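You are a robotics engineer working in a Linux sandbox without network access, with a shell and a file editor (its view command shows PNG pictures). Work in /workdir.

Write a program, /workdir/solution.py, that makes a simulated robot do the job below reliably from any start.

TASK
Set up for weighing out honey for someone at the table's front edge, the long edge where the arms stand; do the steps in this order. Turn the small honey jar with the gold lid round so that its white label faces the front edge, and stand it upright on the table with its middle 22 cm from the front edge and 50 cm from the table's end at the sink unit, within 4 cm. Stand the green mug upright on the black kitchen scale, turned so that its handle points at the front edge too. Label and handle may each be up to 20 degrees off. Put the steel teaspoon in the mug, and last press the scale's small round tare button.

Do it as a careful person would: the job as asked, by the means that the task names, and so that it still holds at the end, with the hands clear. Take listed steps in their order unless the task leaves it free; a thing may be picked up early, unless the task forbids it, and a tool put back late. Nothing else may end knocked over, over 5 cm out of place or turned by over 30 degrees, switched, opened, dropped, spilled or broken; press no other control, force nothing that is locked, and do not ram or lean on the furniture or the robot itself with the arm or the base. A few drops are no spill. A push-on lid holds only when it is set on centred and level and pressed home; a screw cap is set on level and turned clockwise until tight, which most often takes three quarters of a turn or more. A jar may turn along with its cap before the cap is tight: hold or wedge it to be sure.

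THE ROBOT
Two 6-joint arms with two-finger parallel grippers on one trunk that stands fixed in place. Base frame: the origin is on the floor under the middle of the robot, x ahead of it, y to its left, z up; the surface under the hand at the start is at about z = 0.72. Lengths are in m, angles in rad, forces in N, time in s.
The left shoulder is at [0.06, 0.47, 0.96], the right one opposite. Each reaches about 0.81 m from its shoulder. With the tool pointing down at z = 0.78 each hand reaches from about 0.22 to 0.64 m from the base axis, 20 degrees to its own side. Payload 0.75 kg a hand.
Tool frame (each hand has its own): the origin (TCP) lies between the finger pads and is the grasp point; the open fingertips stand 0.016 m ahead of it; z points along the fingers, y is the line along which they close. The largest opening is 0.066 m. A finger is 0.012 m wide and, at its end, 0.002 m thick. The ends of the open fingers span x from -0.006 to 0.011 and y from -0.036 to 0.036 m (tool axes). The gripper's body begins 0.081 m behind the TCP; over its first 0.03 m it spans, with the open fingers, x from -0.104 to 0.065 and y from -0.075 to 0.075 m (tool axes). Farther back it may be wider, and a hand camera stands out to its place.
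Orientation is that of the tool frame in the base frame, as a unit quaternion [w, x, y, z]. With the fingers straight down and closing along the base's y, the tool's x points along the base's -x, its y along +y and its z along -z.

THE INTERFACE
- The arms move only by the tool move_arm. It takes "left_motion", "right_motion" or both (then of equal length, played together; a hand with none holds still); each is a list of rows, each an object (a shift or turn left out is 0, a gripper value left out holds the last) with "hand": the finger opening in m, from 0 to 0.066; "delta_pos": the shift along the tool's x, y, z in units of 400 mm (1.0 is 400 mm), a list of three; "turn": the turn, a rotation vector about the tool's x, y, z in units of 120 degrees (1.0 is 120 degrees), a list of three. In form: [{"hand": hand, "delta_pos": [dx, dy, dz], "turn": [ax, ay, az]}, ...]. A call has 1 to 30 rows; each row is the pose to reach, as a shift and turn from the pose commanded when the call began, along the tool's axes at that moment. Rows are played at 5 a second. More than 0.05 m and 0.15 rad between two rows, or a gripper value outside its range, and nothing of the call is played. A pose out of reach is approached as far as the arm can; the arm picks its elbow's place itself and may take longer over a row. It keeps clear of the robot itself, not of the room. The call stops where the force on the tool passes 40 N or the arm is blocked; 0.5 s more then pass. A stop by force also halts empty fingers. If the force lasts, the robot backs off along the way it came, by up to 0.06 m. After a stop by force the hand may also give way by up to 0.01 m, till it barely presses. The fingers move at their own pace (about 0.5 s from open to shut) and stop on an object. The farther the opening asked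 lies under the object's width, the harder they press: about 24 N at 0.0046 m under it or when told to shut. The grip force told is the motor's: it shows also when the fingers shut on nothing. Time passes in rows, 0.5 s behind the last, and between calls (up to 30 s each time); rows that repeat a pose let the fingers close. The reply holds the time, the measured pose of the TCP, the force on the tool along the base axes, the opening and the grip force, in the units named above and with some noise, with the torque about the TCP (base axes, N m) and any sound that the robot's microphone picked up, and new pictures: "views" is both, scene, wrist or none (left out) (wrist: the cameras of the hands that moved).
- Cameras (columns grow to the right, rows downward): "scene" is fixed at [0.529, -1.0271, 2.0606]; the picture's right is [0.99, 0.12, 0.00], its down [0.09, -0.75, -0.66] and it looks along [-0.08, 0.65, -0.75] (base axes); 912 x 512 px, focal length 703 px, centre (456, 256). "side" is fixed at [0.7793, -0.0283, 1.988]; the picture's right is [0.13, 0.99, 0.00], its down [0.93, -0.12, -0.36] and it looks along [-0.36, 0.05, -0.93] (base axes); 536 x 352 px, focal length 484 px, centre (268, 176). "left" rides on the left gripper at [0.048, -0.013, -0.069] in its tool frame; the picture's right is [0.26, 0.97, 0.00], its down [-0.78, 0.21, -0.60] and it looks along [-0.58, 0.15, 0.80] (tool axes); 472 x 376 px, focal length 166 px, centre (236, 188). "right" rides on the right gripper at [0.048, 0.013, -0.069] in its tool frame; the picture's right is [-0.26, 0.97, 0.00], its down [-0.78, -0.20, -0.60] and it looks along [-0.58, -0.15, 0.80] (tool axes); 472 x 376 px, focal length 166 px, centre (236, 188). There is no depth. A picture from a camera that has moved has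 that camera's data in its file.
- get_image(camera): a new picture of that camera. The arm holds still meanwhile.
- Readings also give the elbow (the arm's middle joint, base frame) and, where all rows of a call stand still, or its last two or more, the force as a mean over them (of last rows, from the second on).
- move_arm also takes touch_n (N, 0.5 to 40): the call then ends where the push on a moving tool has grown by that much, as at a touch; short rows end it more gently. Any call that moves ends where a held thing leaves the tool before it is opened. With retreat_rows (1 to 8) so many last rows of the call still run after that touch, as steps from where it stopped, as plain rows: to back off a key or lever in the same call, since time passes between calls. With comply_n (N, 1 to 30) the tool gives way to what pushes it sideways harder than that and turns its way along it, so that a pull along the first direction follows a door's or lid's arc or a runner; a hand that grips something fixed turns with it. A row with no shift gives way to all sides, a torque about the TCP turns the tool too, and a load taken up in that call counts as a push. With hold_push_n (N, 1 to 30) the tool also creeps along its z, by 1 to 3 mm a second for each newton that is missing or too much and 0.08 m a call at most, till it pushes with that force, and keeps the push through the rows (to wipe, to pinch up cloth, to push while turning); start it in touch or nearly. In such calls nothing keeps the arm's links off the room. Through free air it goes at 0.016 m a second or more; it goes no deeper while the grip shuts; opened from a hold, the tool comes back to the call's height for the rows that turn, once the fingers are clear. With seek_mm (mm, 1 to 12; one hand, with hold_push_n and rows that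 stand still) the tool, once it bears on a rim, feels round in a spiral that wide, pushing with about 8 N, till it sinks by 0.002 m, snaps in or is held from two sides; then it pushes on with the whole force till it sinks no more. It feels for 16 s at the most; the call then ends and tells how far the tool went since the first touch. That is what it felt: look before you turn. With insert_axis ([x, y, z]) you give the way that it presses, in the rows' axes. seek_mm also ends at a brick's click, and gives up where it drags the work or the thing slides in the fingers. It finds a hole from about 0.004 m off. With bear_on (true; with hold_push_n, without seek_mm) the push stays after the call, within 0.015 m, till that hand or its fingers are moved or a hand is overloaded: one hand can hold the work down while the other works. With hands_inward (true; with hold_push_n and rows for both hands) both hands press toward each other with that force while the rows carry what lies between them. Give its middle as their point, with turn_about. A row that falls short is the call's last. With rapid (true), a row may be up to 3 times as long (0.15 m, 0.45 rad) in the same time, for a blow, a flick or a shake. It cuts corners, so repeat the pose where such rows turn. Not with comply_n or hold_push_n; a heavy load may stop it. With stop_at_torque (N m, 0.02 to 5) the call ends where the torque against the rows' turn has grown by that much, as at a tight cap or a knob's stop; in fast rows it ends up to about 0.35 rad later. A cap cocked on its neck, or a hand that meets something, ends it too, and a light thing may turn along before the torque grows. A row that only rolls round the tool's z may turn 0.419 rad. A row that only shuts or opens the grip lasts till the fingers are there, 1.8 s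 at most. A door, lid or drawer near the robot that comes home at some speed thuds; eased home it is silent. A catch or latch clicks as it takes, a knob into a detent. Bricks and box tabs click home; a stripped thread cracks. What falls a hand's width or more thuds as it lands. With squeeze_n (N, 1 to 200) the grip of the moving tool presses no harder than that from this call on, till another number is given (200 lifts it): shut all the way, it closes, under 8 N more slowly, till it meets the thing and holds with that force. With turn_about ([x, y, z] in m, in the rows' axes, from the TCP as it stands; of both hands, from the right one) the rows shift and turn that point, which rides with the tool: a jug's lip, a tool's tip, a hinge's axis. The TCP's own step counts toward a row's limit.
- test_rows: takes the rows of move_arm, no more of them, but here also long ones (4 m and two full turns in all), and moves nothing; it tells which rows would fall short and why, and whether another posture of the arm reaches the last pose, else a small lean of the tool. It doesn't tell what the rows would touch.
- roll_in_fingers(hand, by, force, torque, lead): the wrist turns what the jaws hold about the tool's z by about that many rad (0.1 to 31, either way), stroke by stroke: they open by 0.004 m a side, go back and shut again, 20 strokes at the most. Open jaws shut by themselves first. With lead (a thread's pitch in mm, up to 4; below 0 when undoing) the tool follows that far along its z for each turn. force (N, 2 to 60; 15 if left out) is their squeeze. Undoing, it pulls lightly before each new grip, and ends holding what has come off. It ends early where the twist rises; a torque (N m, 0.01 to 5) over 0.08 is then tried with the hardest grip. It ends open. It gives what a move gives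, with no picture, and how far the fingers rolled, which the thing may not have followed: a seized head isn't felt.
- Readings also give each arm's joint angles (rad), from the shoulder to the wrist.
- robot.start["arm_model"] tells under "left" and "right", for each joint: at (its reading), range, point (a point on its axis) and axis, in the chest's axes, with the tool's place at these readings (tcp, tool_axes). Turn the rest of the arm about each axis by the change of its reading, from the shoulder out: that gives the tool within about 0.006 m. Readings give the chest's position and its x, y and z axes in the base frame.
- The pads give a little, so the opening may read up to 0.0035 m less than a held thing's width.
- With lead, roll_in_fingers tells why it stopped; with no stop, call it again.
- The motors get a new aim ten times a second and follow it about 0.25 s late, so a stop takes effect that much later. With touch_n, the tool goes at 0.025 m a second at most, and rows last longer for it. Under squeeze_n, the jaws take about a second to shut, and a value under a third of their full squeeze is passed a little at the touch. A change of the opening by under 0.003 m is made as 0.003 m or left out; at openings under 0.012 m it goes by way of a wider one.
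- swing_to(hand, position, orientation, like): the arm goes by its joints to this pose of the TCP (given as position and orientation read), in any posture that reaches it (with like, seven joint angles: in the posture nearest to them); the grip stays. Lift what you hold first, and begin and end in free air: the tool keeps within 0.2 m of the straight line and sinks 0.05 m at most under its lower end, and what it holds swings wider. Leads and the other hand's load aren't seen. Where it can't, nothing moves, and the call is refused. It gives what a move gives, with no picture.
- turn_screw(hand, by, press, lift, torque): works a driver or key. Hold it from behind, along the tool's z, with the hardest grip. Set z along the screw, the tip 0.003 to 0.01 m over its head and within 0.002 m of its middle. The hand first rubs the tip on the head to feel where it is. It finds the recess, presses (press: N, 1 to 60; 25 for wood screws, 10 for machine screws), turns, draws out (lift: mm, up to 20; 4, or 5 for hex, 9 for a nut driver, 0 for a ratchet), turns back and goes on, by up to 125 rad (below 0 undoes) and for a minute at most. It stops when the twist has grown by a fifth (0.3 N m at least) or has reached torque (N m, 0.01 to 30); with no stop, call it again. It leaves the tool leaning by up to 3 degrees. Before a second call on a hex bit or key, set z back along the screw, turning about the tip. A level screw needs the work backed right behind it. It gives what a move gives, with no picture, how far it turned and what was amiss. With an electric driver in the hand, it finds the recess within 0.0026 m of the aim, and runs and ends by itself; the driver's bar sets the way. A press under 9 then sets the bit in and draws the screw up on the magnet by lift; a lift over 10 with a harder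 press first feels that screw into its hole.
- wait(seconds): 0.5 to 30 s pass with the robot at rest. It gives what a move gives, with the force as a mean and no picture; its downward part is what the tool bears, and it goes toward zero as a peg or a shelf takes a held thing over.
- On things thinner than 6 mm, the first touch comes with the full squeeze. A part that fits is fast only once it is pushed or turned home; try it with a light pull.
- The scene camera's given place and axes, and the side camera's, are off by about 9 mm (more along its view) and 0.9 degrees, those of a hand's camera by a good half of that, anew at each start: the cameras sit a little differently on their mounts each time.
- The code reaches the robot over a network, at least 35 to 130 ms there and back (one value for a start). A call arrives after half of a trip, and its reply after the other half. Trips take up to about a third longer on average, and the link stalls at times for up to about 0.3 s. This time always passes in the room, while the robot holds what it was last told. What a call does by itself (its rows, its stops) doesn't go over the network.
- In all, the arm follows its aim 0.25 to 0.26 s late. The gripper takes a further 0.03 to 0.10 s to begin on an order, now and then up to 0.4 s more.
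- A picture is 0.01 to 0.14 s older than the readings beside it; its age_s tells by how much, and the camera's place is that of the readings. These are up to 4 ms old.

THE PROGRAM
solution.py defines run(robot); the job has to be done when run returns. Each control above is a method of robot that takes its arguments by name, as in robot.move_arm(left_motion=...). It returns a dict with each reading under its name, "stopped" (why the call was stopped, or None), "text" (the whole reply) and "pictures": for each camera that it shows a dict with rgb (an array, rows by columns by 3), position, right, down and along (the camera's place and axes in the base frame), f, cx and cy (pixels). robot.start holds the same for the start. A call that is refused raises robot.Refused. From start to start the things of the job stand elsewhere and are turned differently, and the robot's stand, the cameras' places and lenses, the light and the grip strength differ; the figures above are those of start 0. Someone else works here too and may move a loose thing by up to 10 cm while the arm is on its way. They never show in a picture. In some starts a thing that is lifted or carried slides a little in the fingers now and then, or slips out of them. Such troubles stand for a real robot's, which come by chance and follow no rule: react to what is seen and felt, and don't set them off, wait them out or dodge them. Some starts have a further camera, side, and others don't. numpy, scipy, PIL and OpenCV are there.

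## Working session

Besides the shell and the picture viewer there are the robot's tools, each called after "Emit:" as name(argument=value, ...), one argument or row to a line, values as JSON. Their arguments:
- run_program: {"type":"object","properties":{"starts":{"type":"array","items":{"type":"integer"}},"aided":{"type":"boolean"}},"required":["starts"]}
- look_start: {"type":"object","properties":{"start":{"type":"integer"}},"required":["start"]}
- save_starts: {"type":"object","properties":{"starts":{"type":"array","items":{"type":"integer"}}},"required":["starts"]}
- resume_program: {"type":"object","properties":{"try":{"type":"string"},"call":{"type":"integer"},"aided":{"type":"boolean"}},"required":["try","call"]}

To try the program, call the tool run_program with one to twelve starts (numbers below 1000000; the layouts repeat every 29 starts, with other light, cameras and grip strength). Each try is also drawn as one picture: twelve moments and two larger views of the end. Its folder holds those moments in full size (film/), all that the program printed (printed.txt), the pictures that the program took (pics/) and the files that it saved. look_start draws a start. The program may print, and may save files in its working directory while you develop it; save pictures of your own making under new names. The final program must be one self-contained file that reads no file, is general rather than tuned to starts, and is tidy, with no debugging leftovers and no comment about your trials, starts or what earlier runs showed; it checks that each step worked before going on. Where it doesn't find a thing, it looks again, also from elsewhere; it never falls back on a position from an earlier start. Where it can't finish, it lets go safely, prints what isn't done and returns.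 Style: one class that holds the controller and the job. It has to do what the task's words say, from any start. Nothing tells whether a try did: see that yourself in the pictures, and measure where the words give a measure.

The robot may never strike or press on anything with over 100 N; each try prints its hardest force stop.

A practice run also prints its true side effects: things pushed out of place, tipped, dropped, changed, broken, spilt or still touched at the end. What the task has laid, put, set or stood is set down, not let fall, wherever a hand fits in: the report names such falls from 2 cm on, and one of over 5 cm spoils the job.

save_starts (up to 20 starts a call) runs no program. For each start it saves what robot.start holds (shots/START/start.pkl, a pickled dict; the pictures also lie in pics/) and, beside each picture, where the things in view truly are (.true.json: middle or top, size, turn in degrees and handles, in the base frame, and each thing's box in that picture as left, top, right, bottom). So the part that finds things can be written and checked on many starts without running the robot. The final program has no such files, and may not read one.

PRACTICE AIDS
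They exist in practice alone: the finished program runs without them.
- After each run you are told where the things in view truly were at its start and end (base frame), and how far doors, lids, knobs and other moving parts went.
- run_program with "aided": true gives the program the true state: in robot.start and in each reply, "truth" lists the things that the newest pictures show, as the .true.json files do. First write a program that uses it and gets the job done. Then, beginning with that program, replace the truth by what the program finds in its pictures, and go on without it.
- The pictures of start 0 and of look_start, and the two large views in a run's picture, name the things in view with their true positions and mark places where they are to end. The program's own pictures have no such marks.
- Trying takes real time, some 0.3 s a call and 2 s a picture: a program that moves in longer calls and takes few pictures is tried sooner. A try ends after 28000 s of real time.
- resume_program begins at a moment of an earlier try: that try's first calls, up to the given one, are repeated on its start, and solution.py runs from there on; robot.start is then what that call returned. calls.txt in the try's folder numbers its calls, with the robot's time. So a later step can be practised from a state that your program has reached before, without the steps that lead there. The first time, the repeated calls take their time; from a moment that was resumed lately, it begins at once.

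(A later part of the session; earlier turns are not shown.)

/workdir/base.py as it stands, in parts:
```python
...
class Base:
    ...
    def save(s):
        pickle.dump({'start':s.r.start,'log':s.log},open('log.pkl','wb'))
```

View /workdir/v/final_tare_029_030.png

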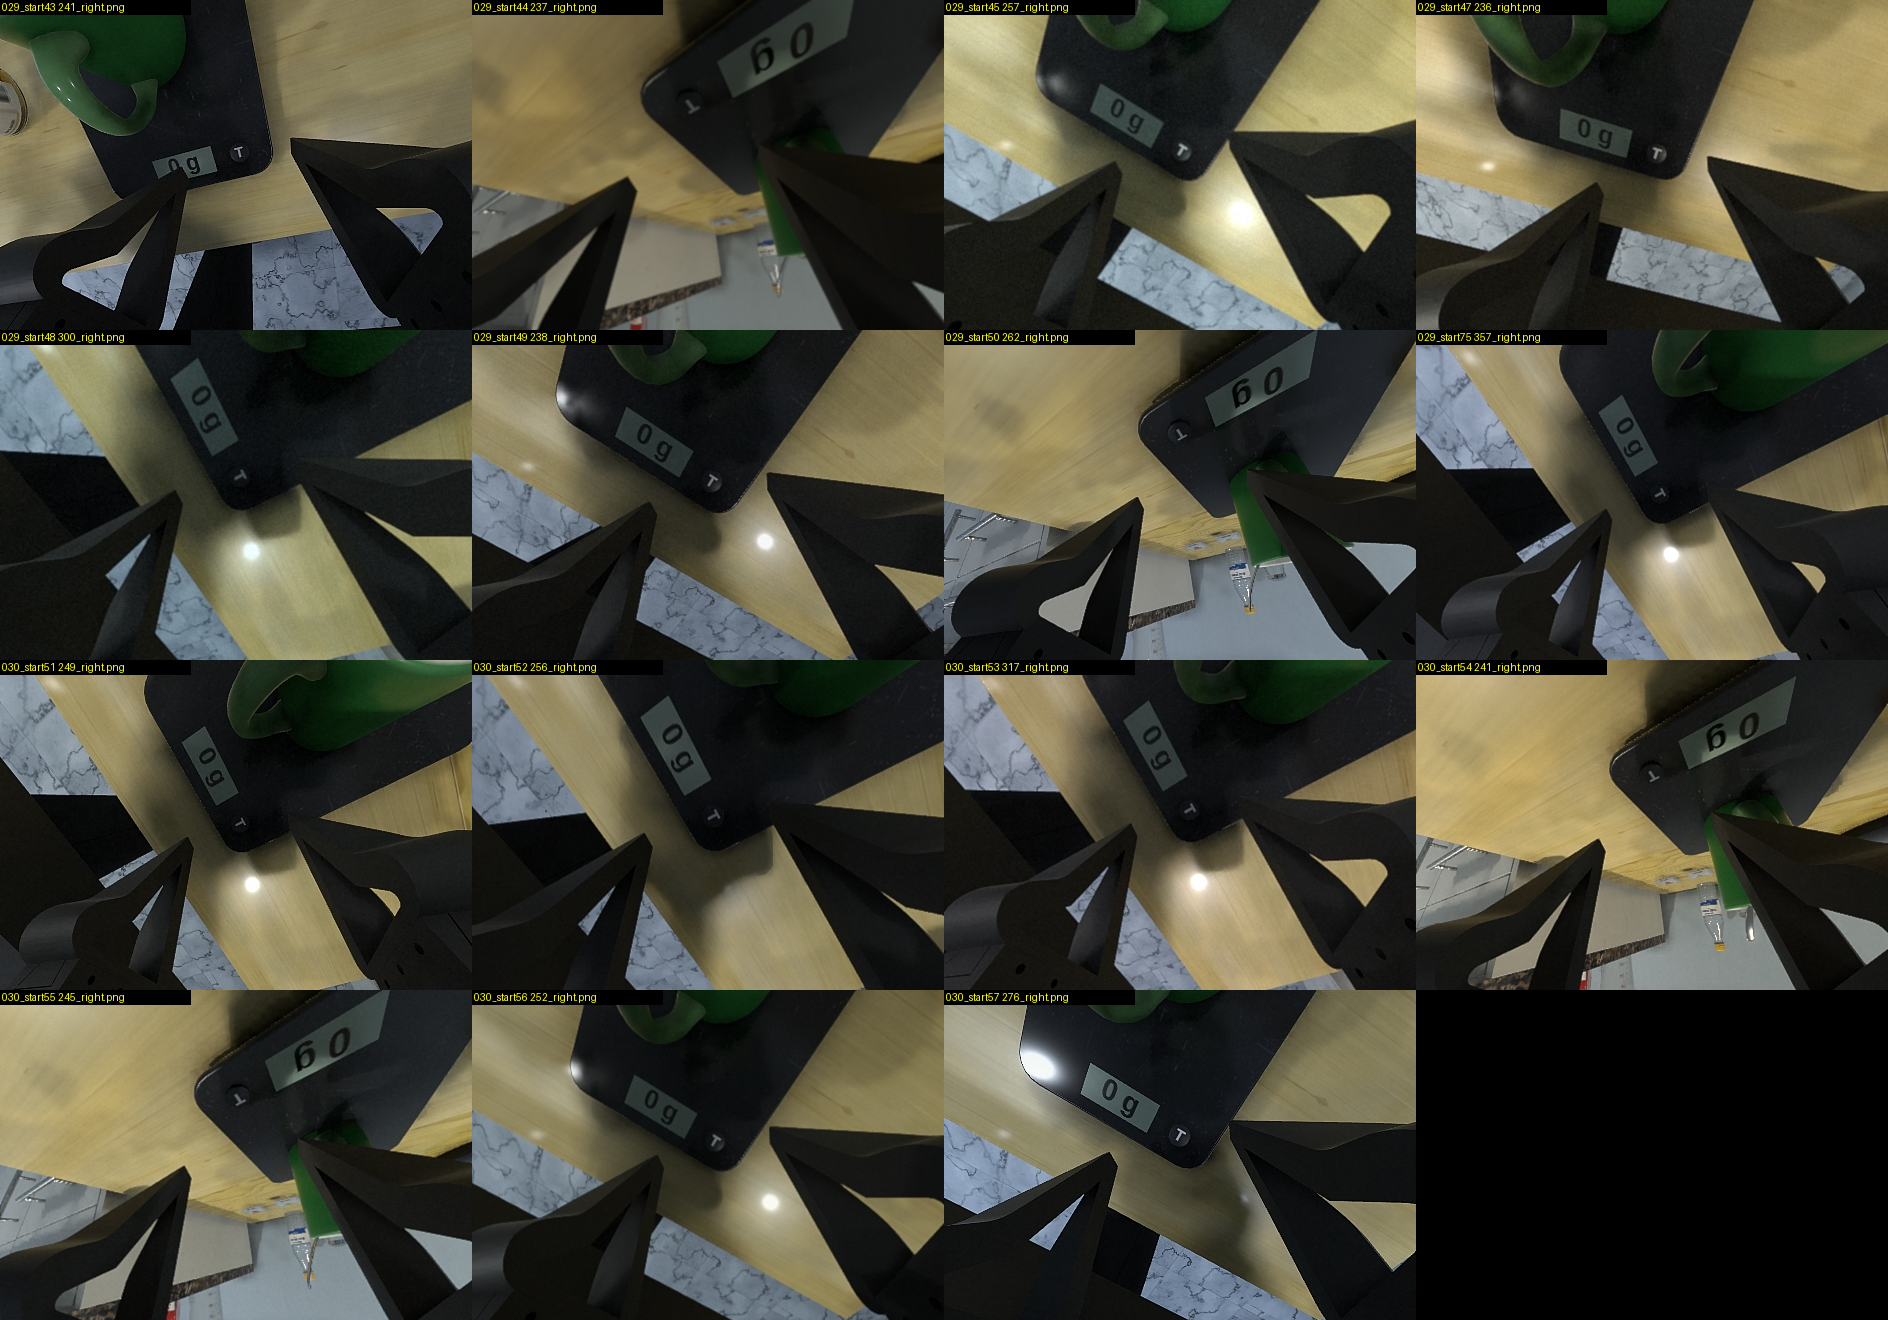

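View /workdir/runs/030_start57/film.png

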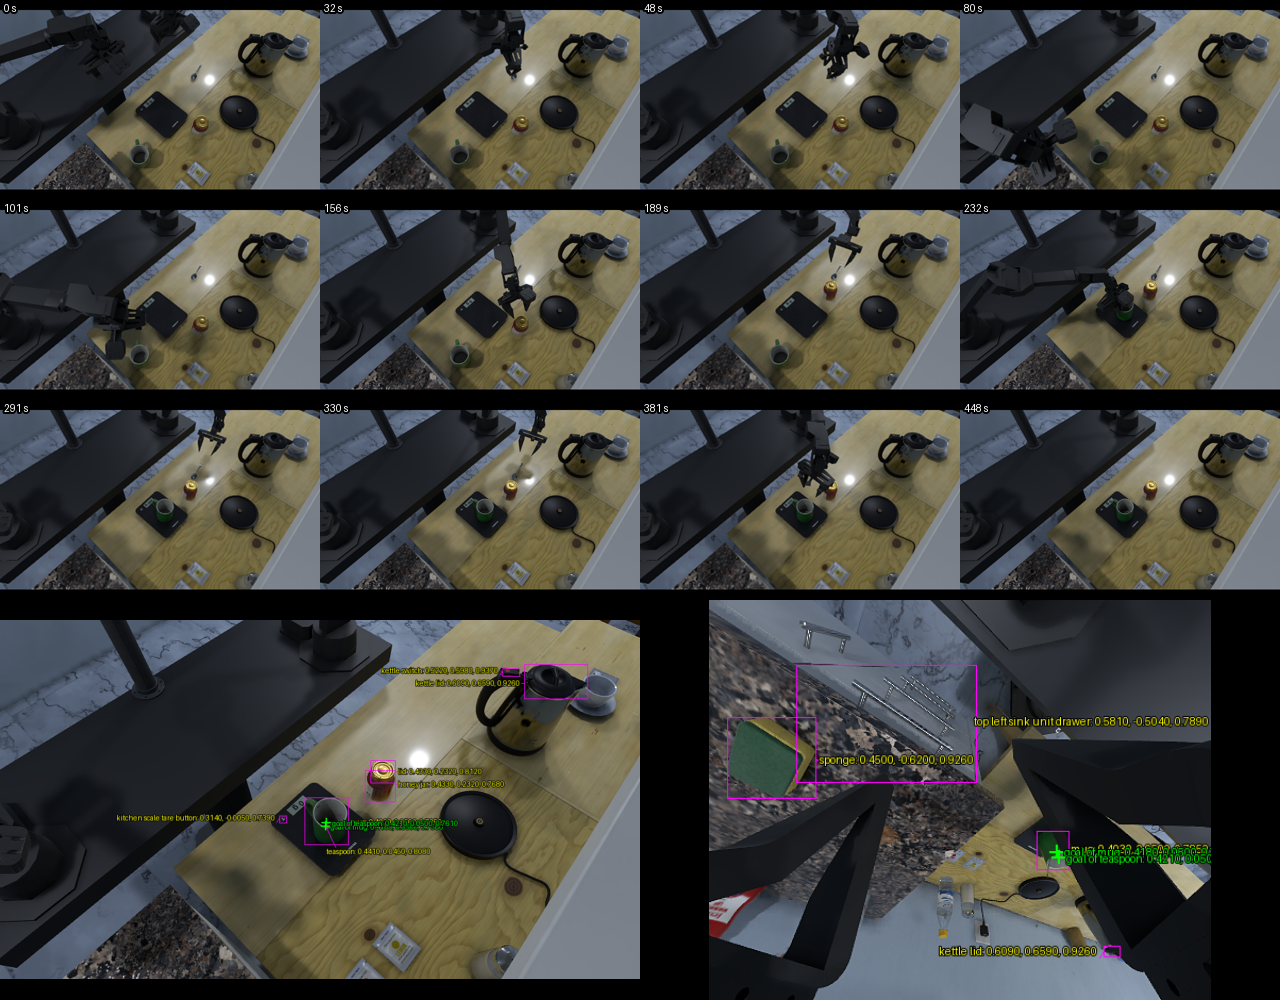

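```bash
cd /workdir && for r in 030_start53 029_start75 030_start57; do echo "== $r"; awk '$2>225 {printf "%s:%s:%s ", $1,$2,substr($4,1,1)} END {print ""}' runs/$r/calls.txt | cut -c1-1700; done; ls runs/030_start53/pics | grep png | tr '\n' ' '
```

```text
== 030_start53
111:225.8:m 112:230.5:m 113:234.9:m 114:234.9:g 115:235.8:m 116:235.9:g 117:236.0:g 118:237.3:m 119:238.1:m 120:238.9:m 121:239.7:m 122:240.4:m 123:241.2:m 124:242.1:m 125:242.9:m 126:243.7:m 127:244.5:m 128:245.3:m 129:247.1:m 130:249.5:m 131:251.9:m 132:252.8:m 133:252.8:g 134:255.9:m 135:258.9:m 136:259.7:m 137:259.8:g 138:265.5:m 139:270.3:m 140:275.3:m 141:280.3:m 142:280.4:g 143:281.3:m 144:281.4:g 145:281.5:g 146:282.5:m 147:282.6:g 148:284.9:m 149:285.7:m 150:287.1:m 151:287.9:m 152:288.7:m 153:289.5:m 154:290.3:m 155:291.1:m 156:291.9:m 157:292.7:m 158:293.5:m 159:295.3:m 160:298.3:m 161:302.0:m 162:305.4:m 163:306.2:m 164:306.2:g 165:309.9:m 166:310.7:m 167:310.8:g 168:318.8:m 169:323.0:m 170:323.1:g 171:323.9:m 172:324.0:g 173:324.1:g 174:325.1:m 175:325.1:g 176:327.5:m 177:328.3:m 178:329.7:m 179:330.5:m 180:331.3:m 181:332.1:m 182:332.9:m 183:333.7:m 184:334.5:m 185:335.3:m 186:336.1:m 187:336.9:m 188:338.8:m 189:340.0:m 190:342.8:m 191:343.6:m 192:344.4:m 193:345.2:m 194:346.0:m 195:346.8:m 196:347.6:m 197:348.4:m 198:349.2:m 199:350.1:m 200:350.9:m 201:351.7:m 202:352.5:m 203:354.3:m 204:357.3:m 205:361.4:m 206:362.2:m 207:362.3:g 208:365.9:m 209:366.8:m 210:366.8:g 211:372.0:m 212:376.4:m 213:380.6:m 214:380.7:g 215:381.6:m 216:381.6:g 217:381.8:g 218:383.0:m 219:383.1:g 220:385.4:m 221:386.2:m 222:387.0:m 223:388.4:m 224:389.2:m 225:390.0:m 226:390.8:m 227:391.6:m 228:392.4:m 229:393.2:m 230:394.0:m 231:394.8:m 232:395.6:m 233:397.4:m 234:399.2:m 235:403.4:m 236:407.4:m 237:411.4:m 238:411.5:g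 239:412.3:m 240:412.4:g 241:412.5:g 242:415.3:m 243:416.1:m 244:416.9:m 245:418.7:m 246:419.5:m 247:421.3:m 248:424.3:m 249:428.2:m 250:432.0:m 251:432.8:m 252:432.
== 029_start75
115:225.8:m 116:226.5:m 117:227.3:m 118:228.1:m 119:228.8:m 120:229.6:m 121:230.4:m 122:231.1:m 123:232.9:m 124:235.2:m 125:237.5:m 126:238.2:m 127:238.3:g 128:242.3:m 129:243.1:m 130:243.2:g 131:248.6:m 132:253.3:m 133:258.1:m 134:262.7:m 135:262.7:g 136:263.5:m 137:263.6:g 138:263.7:g 139:264.6:m 140:264.6:g 141:266.9:m 142:268.1:m 143:269.0:m 144:269.7:m 145:270.5:m 146:271.3:m 147:272.0:m 148:272.9:m 149:273.7:m 150:274.4:m 151:276.2:m 152:279.2:m 153:283.2:m 154:284.0:m 155:284.0:g 156:287.7:m 157:288.4:m 158:288.5:g 159:296.7:m 160:300.4:m 161:300.5:g 162:301.3:m 163:301.4:g 164:301.4:g 165:302.4:m 166:302.5:g 167:304.6:m 168:305.8:m 169:306.6:m 170:307.3:m 171:308.1:m 172:308.9:m 173:309.6:m 174:310.4:m 175:311.1:m 176:311.9:m 177:312.7:m 178:314.4:m 179:316.3:m 180:317.1:s 181:320.1:m 182:323.9:m 183:324.7:m 184:324.8:g 185:328.4:m 186:329.2:m 187:329.2:g 188:337.8:m 189:337.9:g 190:338.7:m 191:338.8:g 192:338.8:g 193:339.8:m 194:339.9:g 195:342.2:m 196:343.5:m 197:344.3:m 198:345.3:m 199:346.1:m 200:346.8:m 201:347.6:m 202:348.4:m 203:349.1:m 204:350.9:m 205:352.1:m 206:354.2:m 207:355.2:m 208:356.0:m 209:356.7:m 210:357.5:m 211:358.3:m 212:359.0:m 213:359.8:m 214:360.6:m 215:361.3:m 216:362.1:m 217:362.9:m 218:363.6:m 219:365.4:m 220:368.4:m 221:372.0:m 222:372.8:m 223:372.8:g 224:376.5:m 225:377.2:m 226:377.3:g 227:381.8:m 228:385.6:m 229:389.4:m 230:389.4:g 231:390.2:m 232:390.3:g 233:390.3:g 234:391.3:m 235:391.4:g 236:393.6:m 237:395.0:m 238:395.8:m 239:396.5:m 240:397.3:m 241:398.1:m 242:398.8:m 243:399.6:m 244:400.4:m 245:401.1:m 246:401.9:m 247:403.7:m 248:406.1:m 249:406.8:s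 250:409.8:m 251:414.9:m 252:415.6:m 253:415.7:g 254:419.3:m 255:420.1:m 256:420.
== 030_start57
112:228.4:m 113:232.0:m 114:232.0:g 115:232.8:m 116:232.8:g 117:232.9:g 118:234.7:m 119:235.5:m 120:236.2:m 121:237.0:m 122:237.7:m 123:238.4:m 124:239.2:m 125:239.9:m 126:240.7:m 127:241.4:m 128:242.2:m 129:242.9:m 130:243.7:m 131:244.4:m 132:245.2:m 133:246.9:m 134:249.2:m 135:253.1:m 136:253.8:m 137:253.8:g 138:257.9:m 139:261.8:m 140:265.6:m 141:270.6:m 142:275.3:m 143:276.1:m 144:276.1:g 145:281.5:m 146:286.3:m 147:290.8:m 148:290.9:g 149:291.6:m 150:291.7:g 151:291.8:g 152:292.7:m 153:292.8:g 154:295.0:m 155:296.4:m 156:297.1:m 157:297.9:m 158:298.6:m 159:299.4:m 160:300.1:m 161:300.9:m 162:301.6:m 163:302.4:m 164:304.2:m 165:306.4:m 166:307.1:s 167:310.1:m 168:313.3:m 169:316.4:m 170:317.2:m 171:317.2:g 172:320.9:m 173:321.6:m 174:321.7:g 175:325.9:m 176:329.5:m 177:329.5:g 178:330.3:m 179:330.4:g 180:330.4:g 181:331.4:m 182:331.4:g 183:333.7:m 184:335.1:m 185:335.8:m 186:336.5:m 187:337.3:m 188:338.0:m 189:338.8:m 190:339.5:m 191:340.3:m 192:341.0:m 193:342.8:m 194:344.5:m 195:349.2:m 196:353.5:m 197:357.7:m 198:361.8:m 199:361.9:g 200:362.6:m 201:362.7:g 202:362.8:g 203:365.5:m 204:367.3:m 205:368.0:m 206:369.8:m 207:372.7:m 208:377.1:m 209:381.3:m 210:382.0:m 211:382.1:g 212:385.3:m 213:388.3:m 214:389.0:m 215:389.1:g 216:393.2:m 217:396.9:m 218:400.7:m 219:405.0:m 220:409.1:m 221:413.4:m 222:414.1:m 223:414.1:g 224:414.9:m 225:416.9:m 226:418.2:m 227:418.9:m 228:420.1:m 229:420.9:m 230:421.6:m 231:422.4:m 232:423.1:m 233:423.8:m 234:424.6:m 235:425.3:m 236:426.1:m 237:426.8:m 238:427.6:m 239:428.3:m 240:430.2:m 241:431.0:m 242:432.9:m 243:433.7:m 244:433.7:g 245:437.9:m 246:442.1:m 247:446.3:m 248:446.3:g 249:447.2:m 250:447.2:g 251:448.0:m 252:448.0:g 253:448.
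000_left.png 000_right.png 000_scene.png 000_side.png 010_left.png 013_left.png 018_left.png 022_left.png 026_left.png 030_left.png 034_left.png 037_left.png 046_right.png 049_right.png 054_right.png 058_right.png 062_right.png 066_right.png 070_right.png 073_right.png 077_scene.png 078_side.png 084_scene.png 086_right.png 087_side.png 089_left.png 107_left.png 111_left.png 116_left.png 122_scene.png 124_left.png 125_side.png 127_right.png 137_scene.png 139_left.png 140_side.png 157_right.png 161_right.png 168_scene.png 170_right.png 171_side.png 173_left.png 191_left.png 194_left.png 198_scene.png 200_right.png 201_side.png 203_left.png 237_left.png 240_left.png 245_scene.png 247_right.png 248_side.png 250_left.png 270_scene.png 272_right.png 273_side.png 284_left.png 292_right.png 298_right.png 317_right.png 322_scene.png 324_right.png 326_left.png 327_side.png 
```

View /workdir/runs/030_start53/film.png

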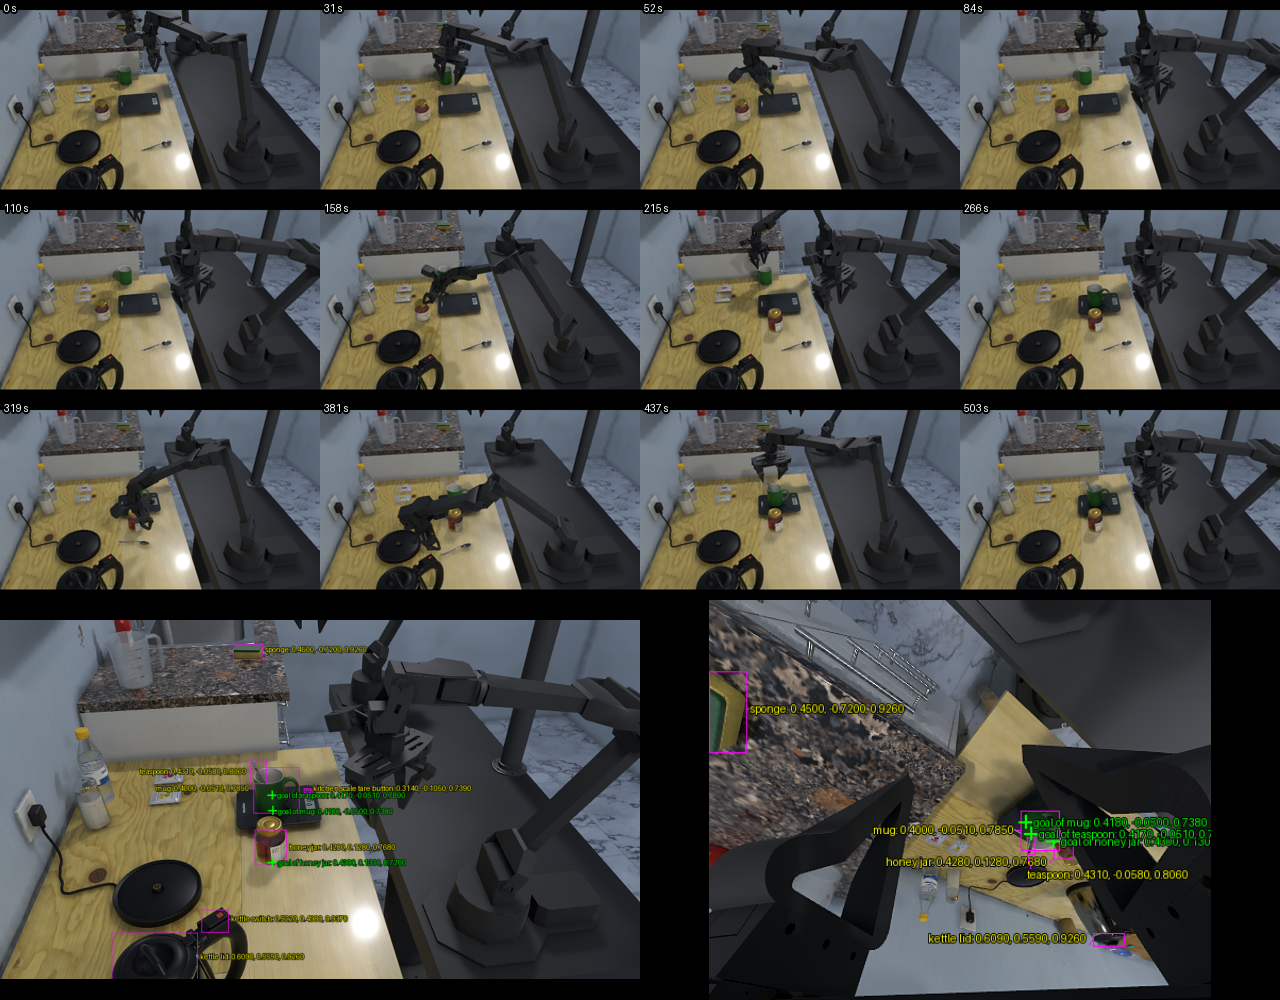

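```bash
cd /workdir && python3 - <<'EOF'
from PIL import Image, ImageDraw
rows=[('030_start53',['168_scene','173_left','191_left','198_scene']),('029_start75',['161_scene','166_left','182_left','189_scene'])]
sheet=Image.new('RGB',(670*2+472*2,376*2))
for r,(run,names) in enumerate(rows):
    x=0
    for n in names:
        im=Image.open(f'runs/{run}/pics/{n}.png').convert('RGB')
        im=im.resize((int(im.width*376/im.height),376))
        d=ImageDraw.Draw(im); d.rectangle([0,0,170,14],fill='black'); d.text((2,1),run+' '+n,fill='yellow')
        sheet.paste(im,(x,376*r)); x+=im.width
sheet.save('v/empty_grips.png')
EOF
```

```text
(no output)
```

View /workdir/v/empty_grips.png

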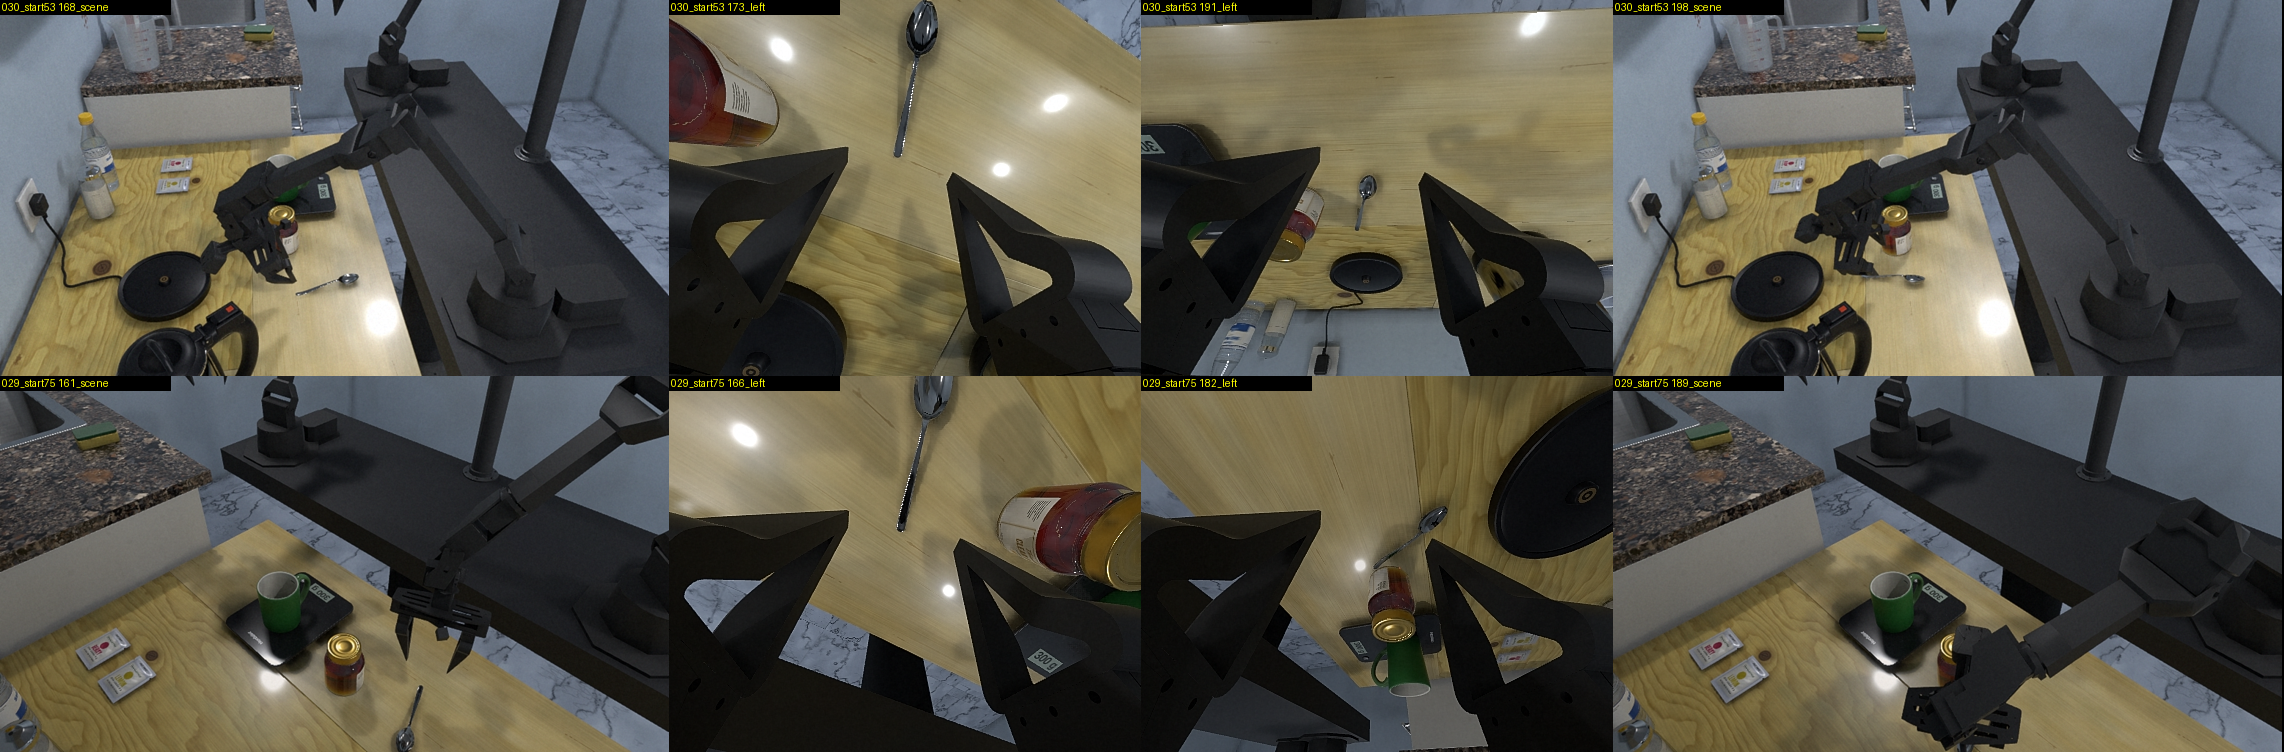

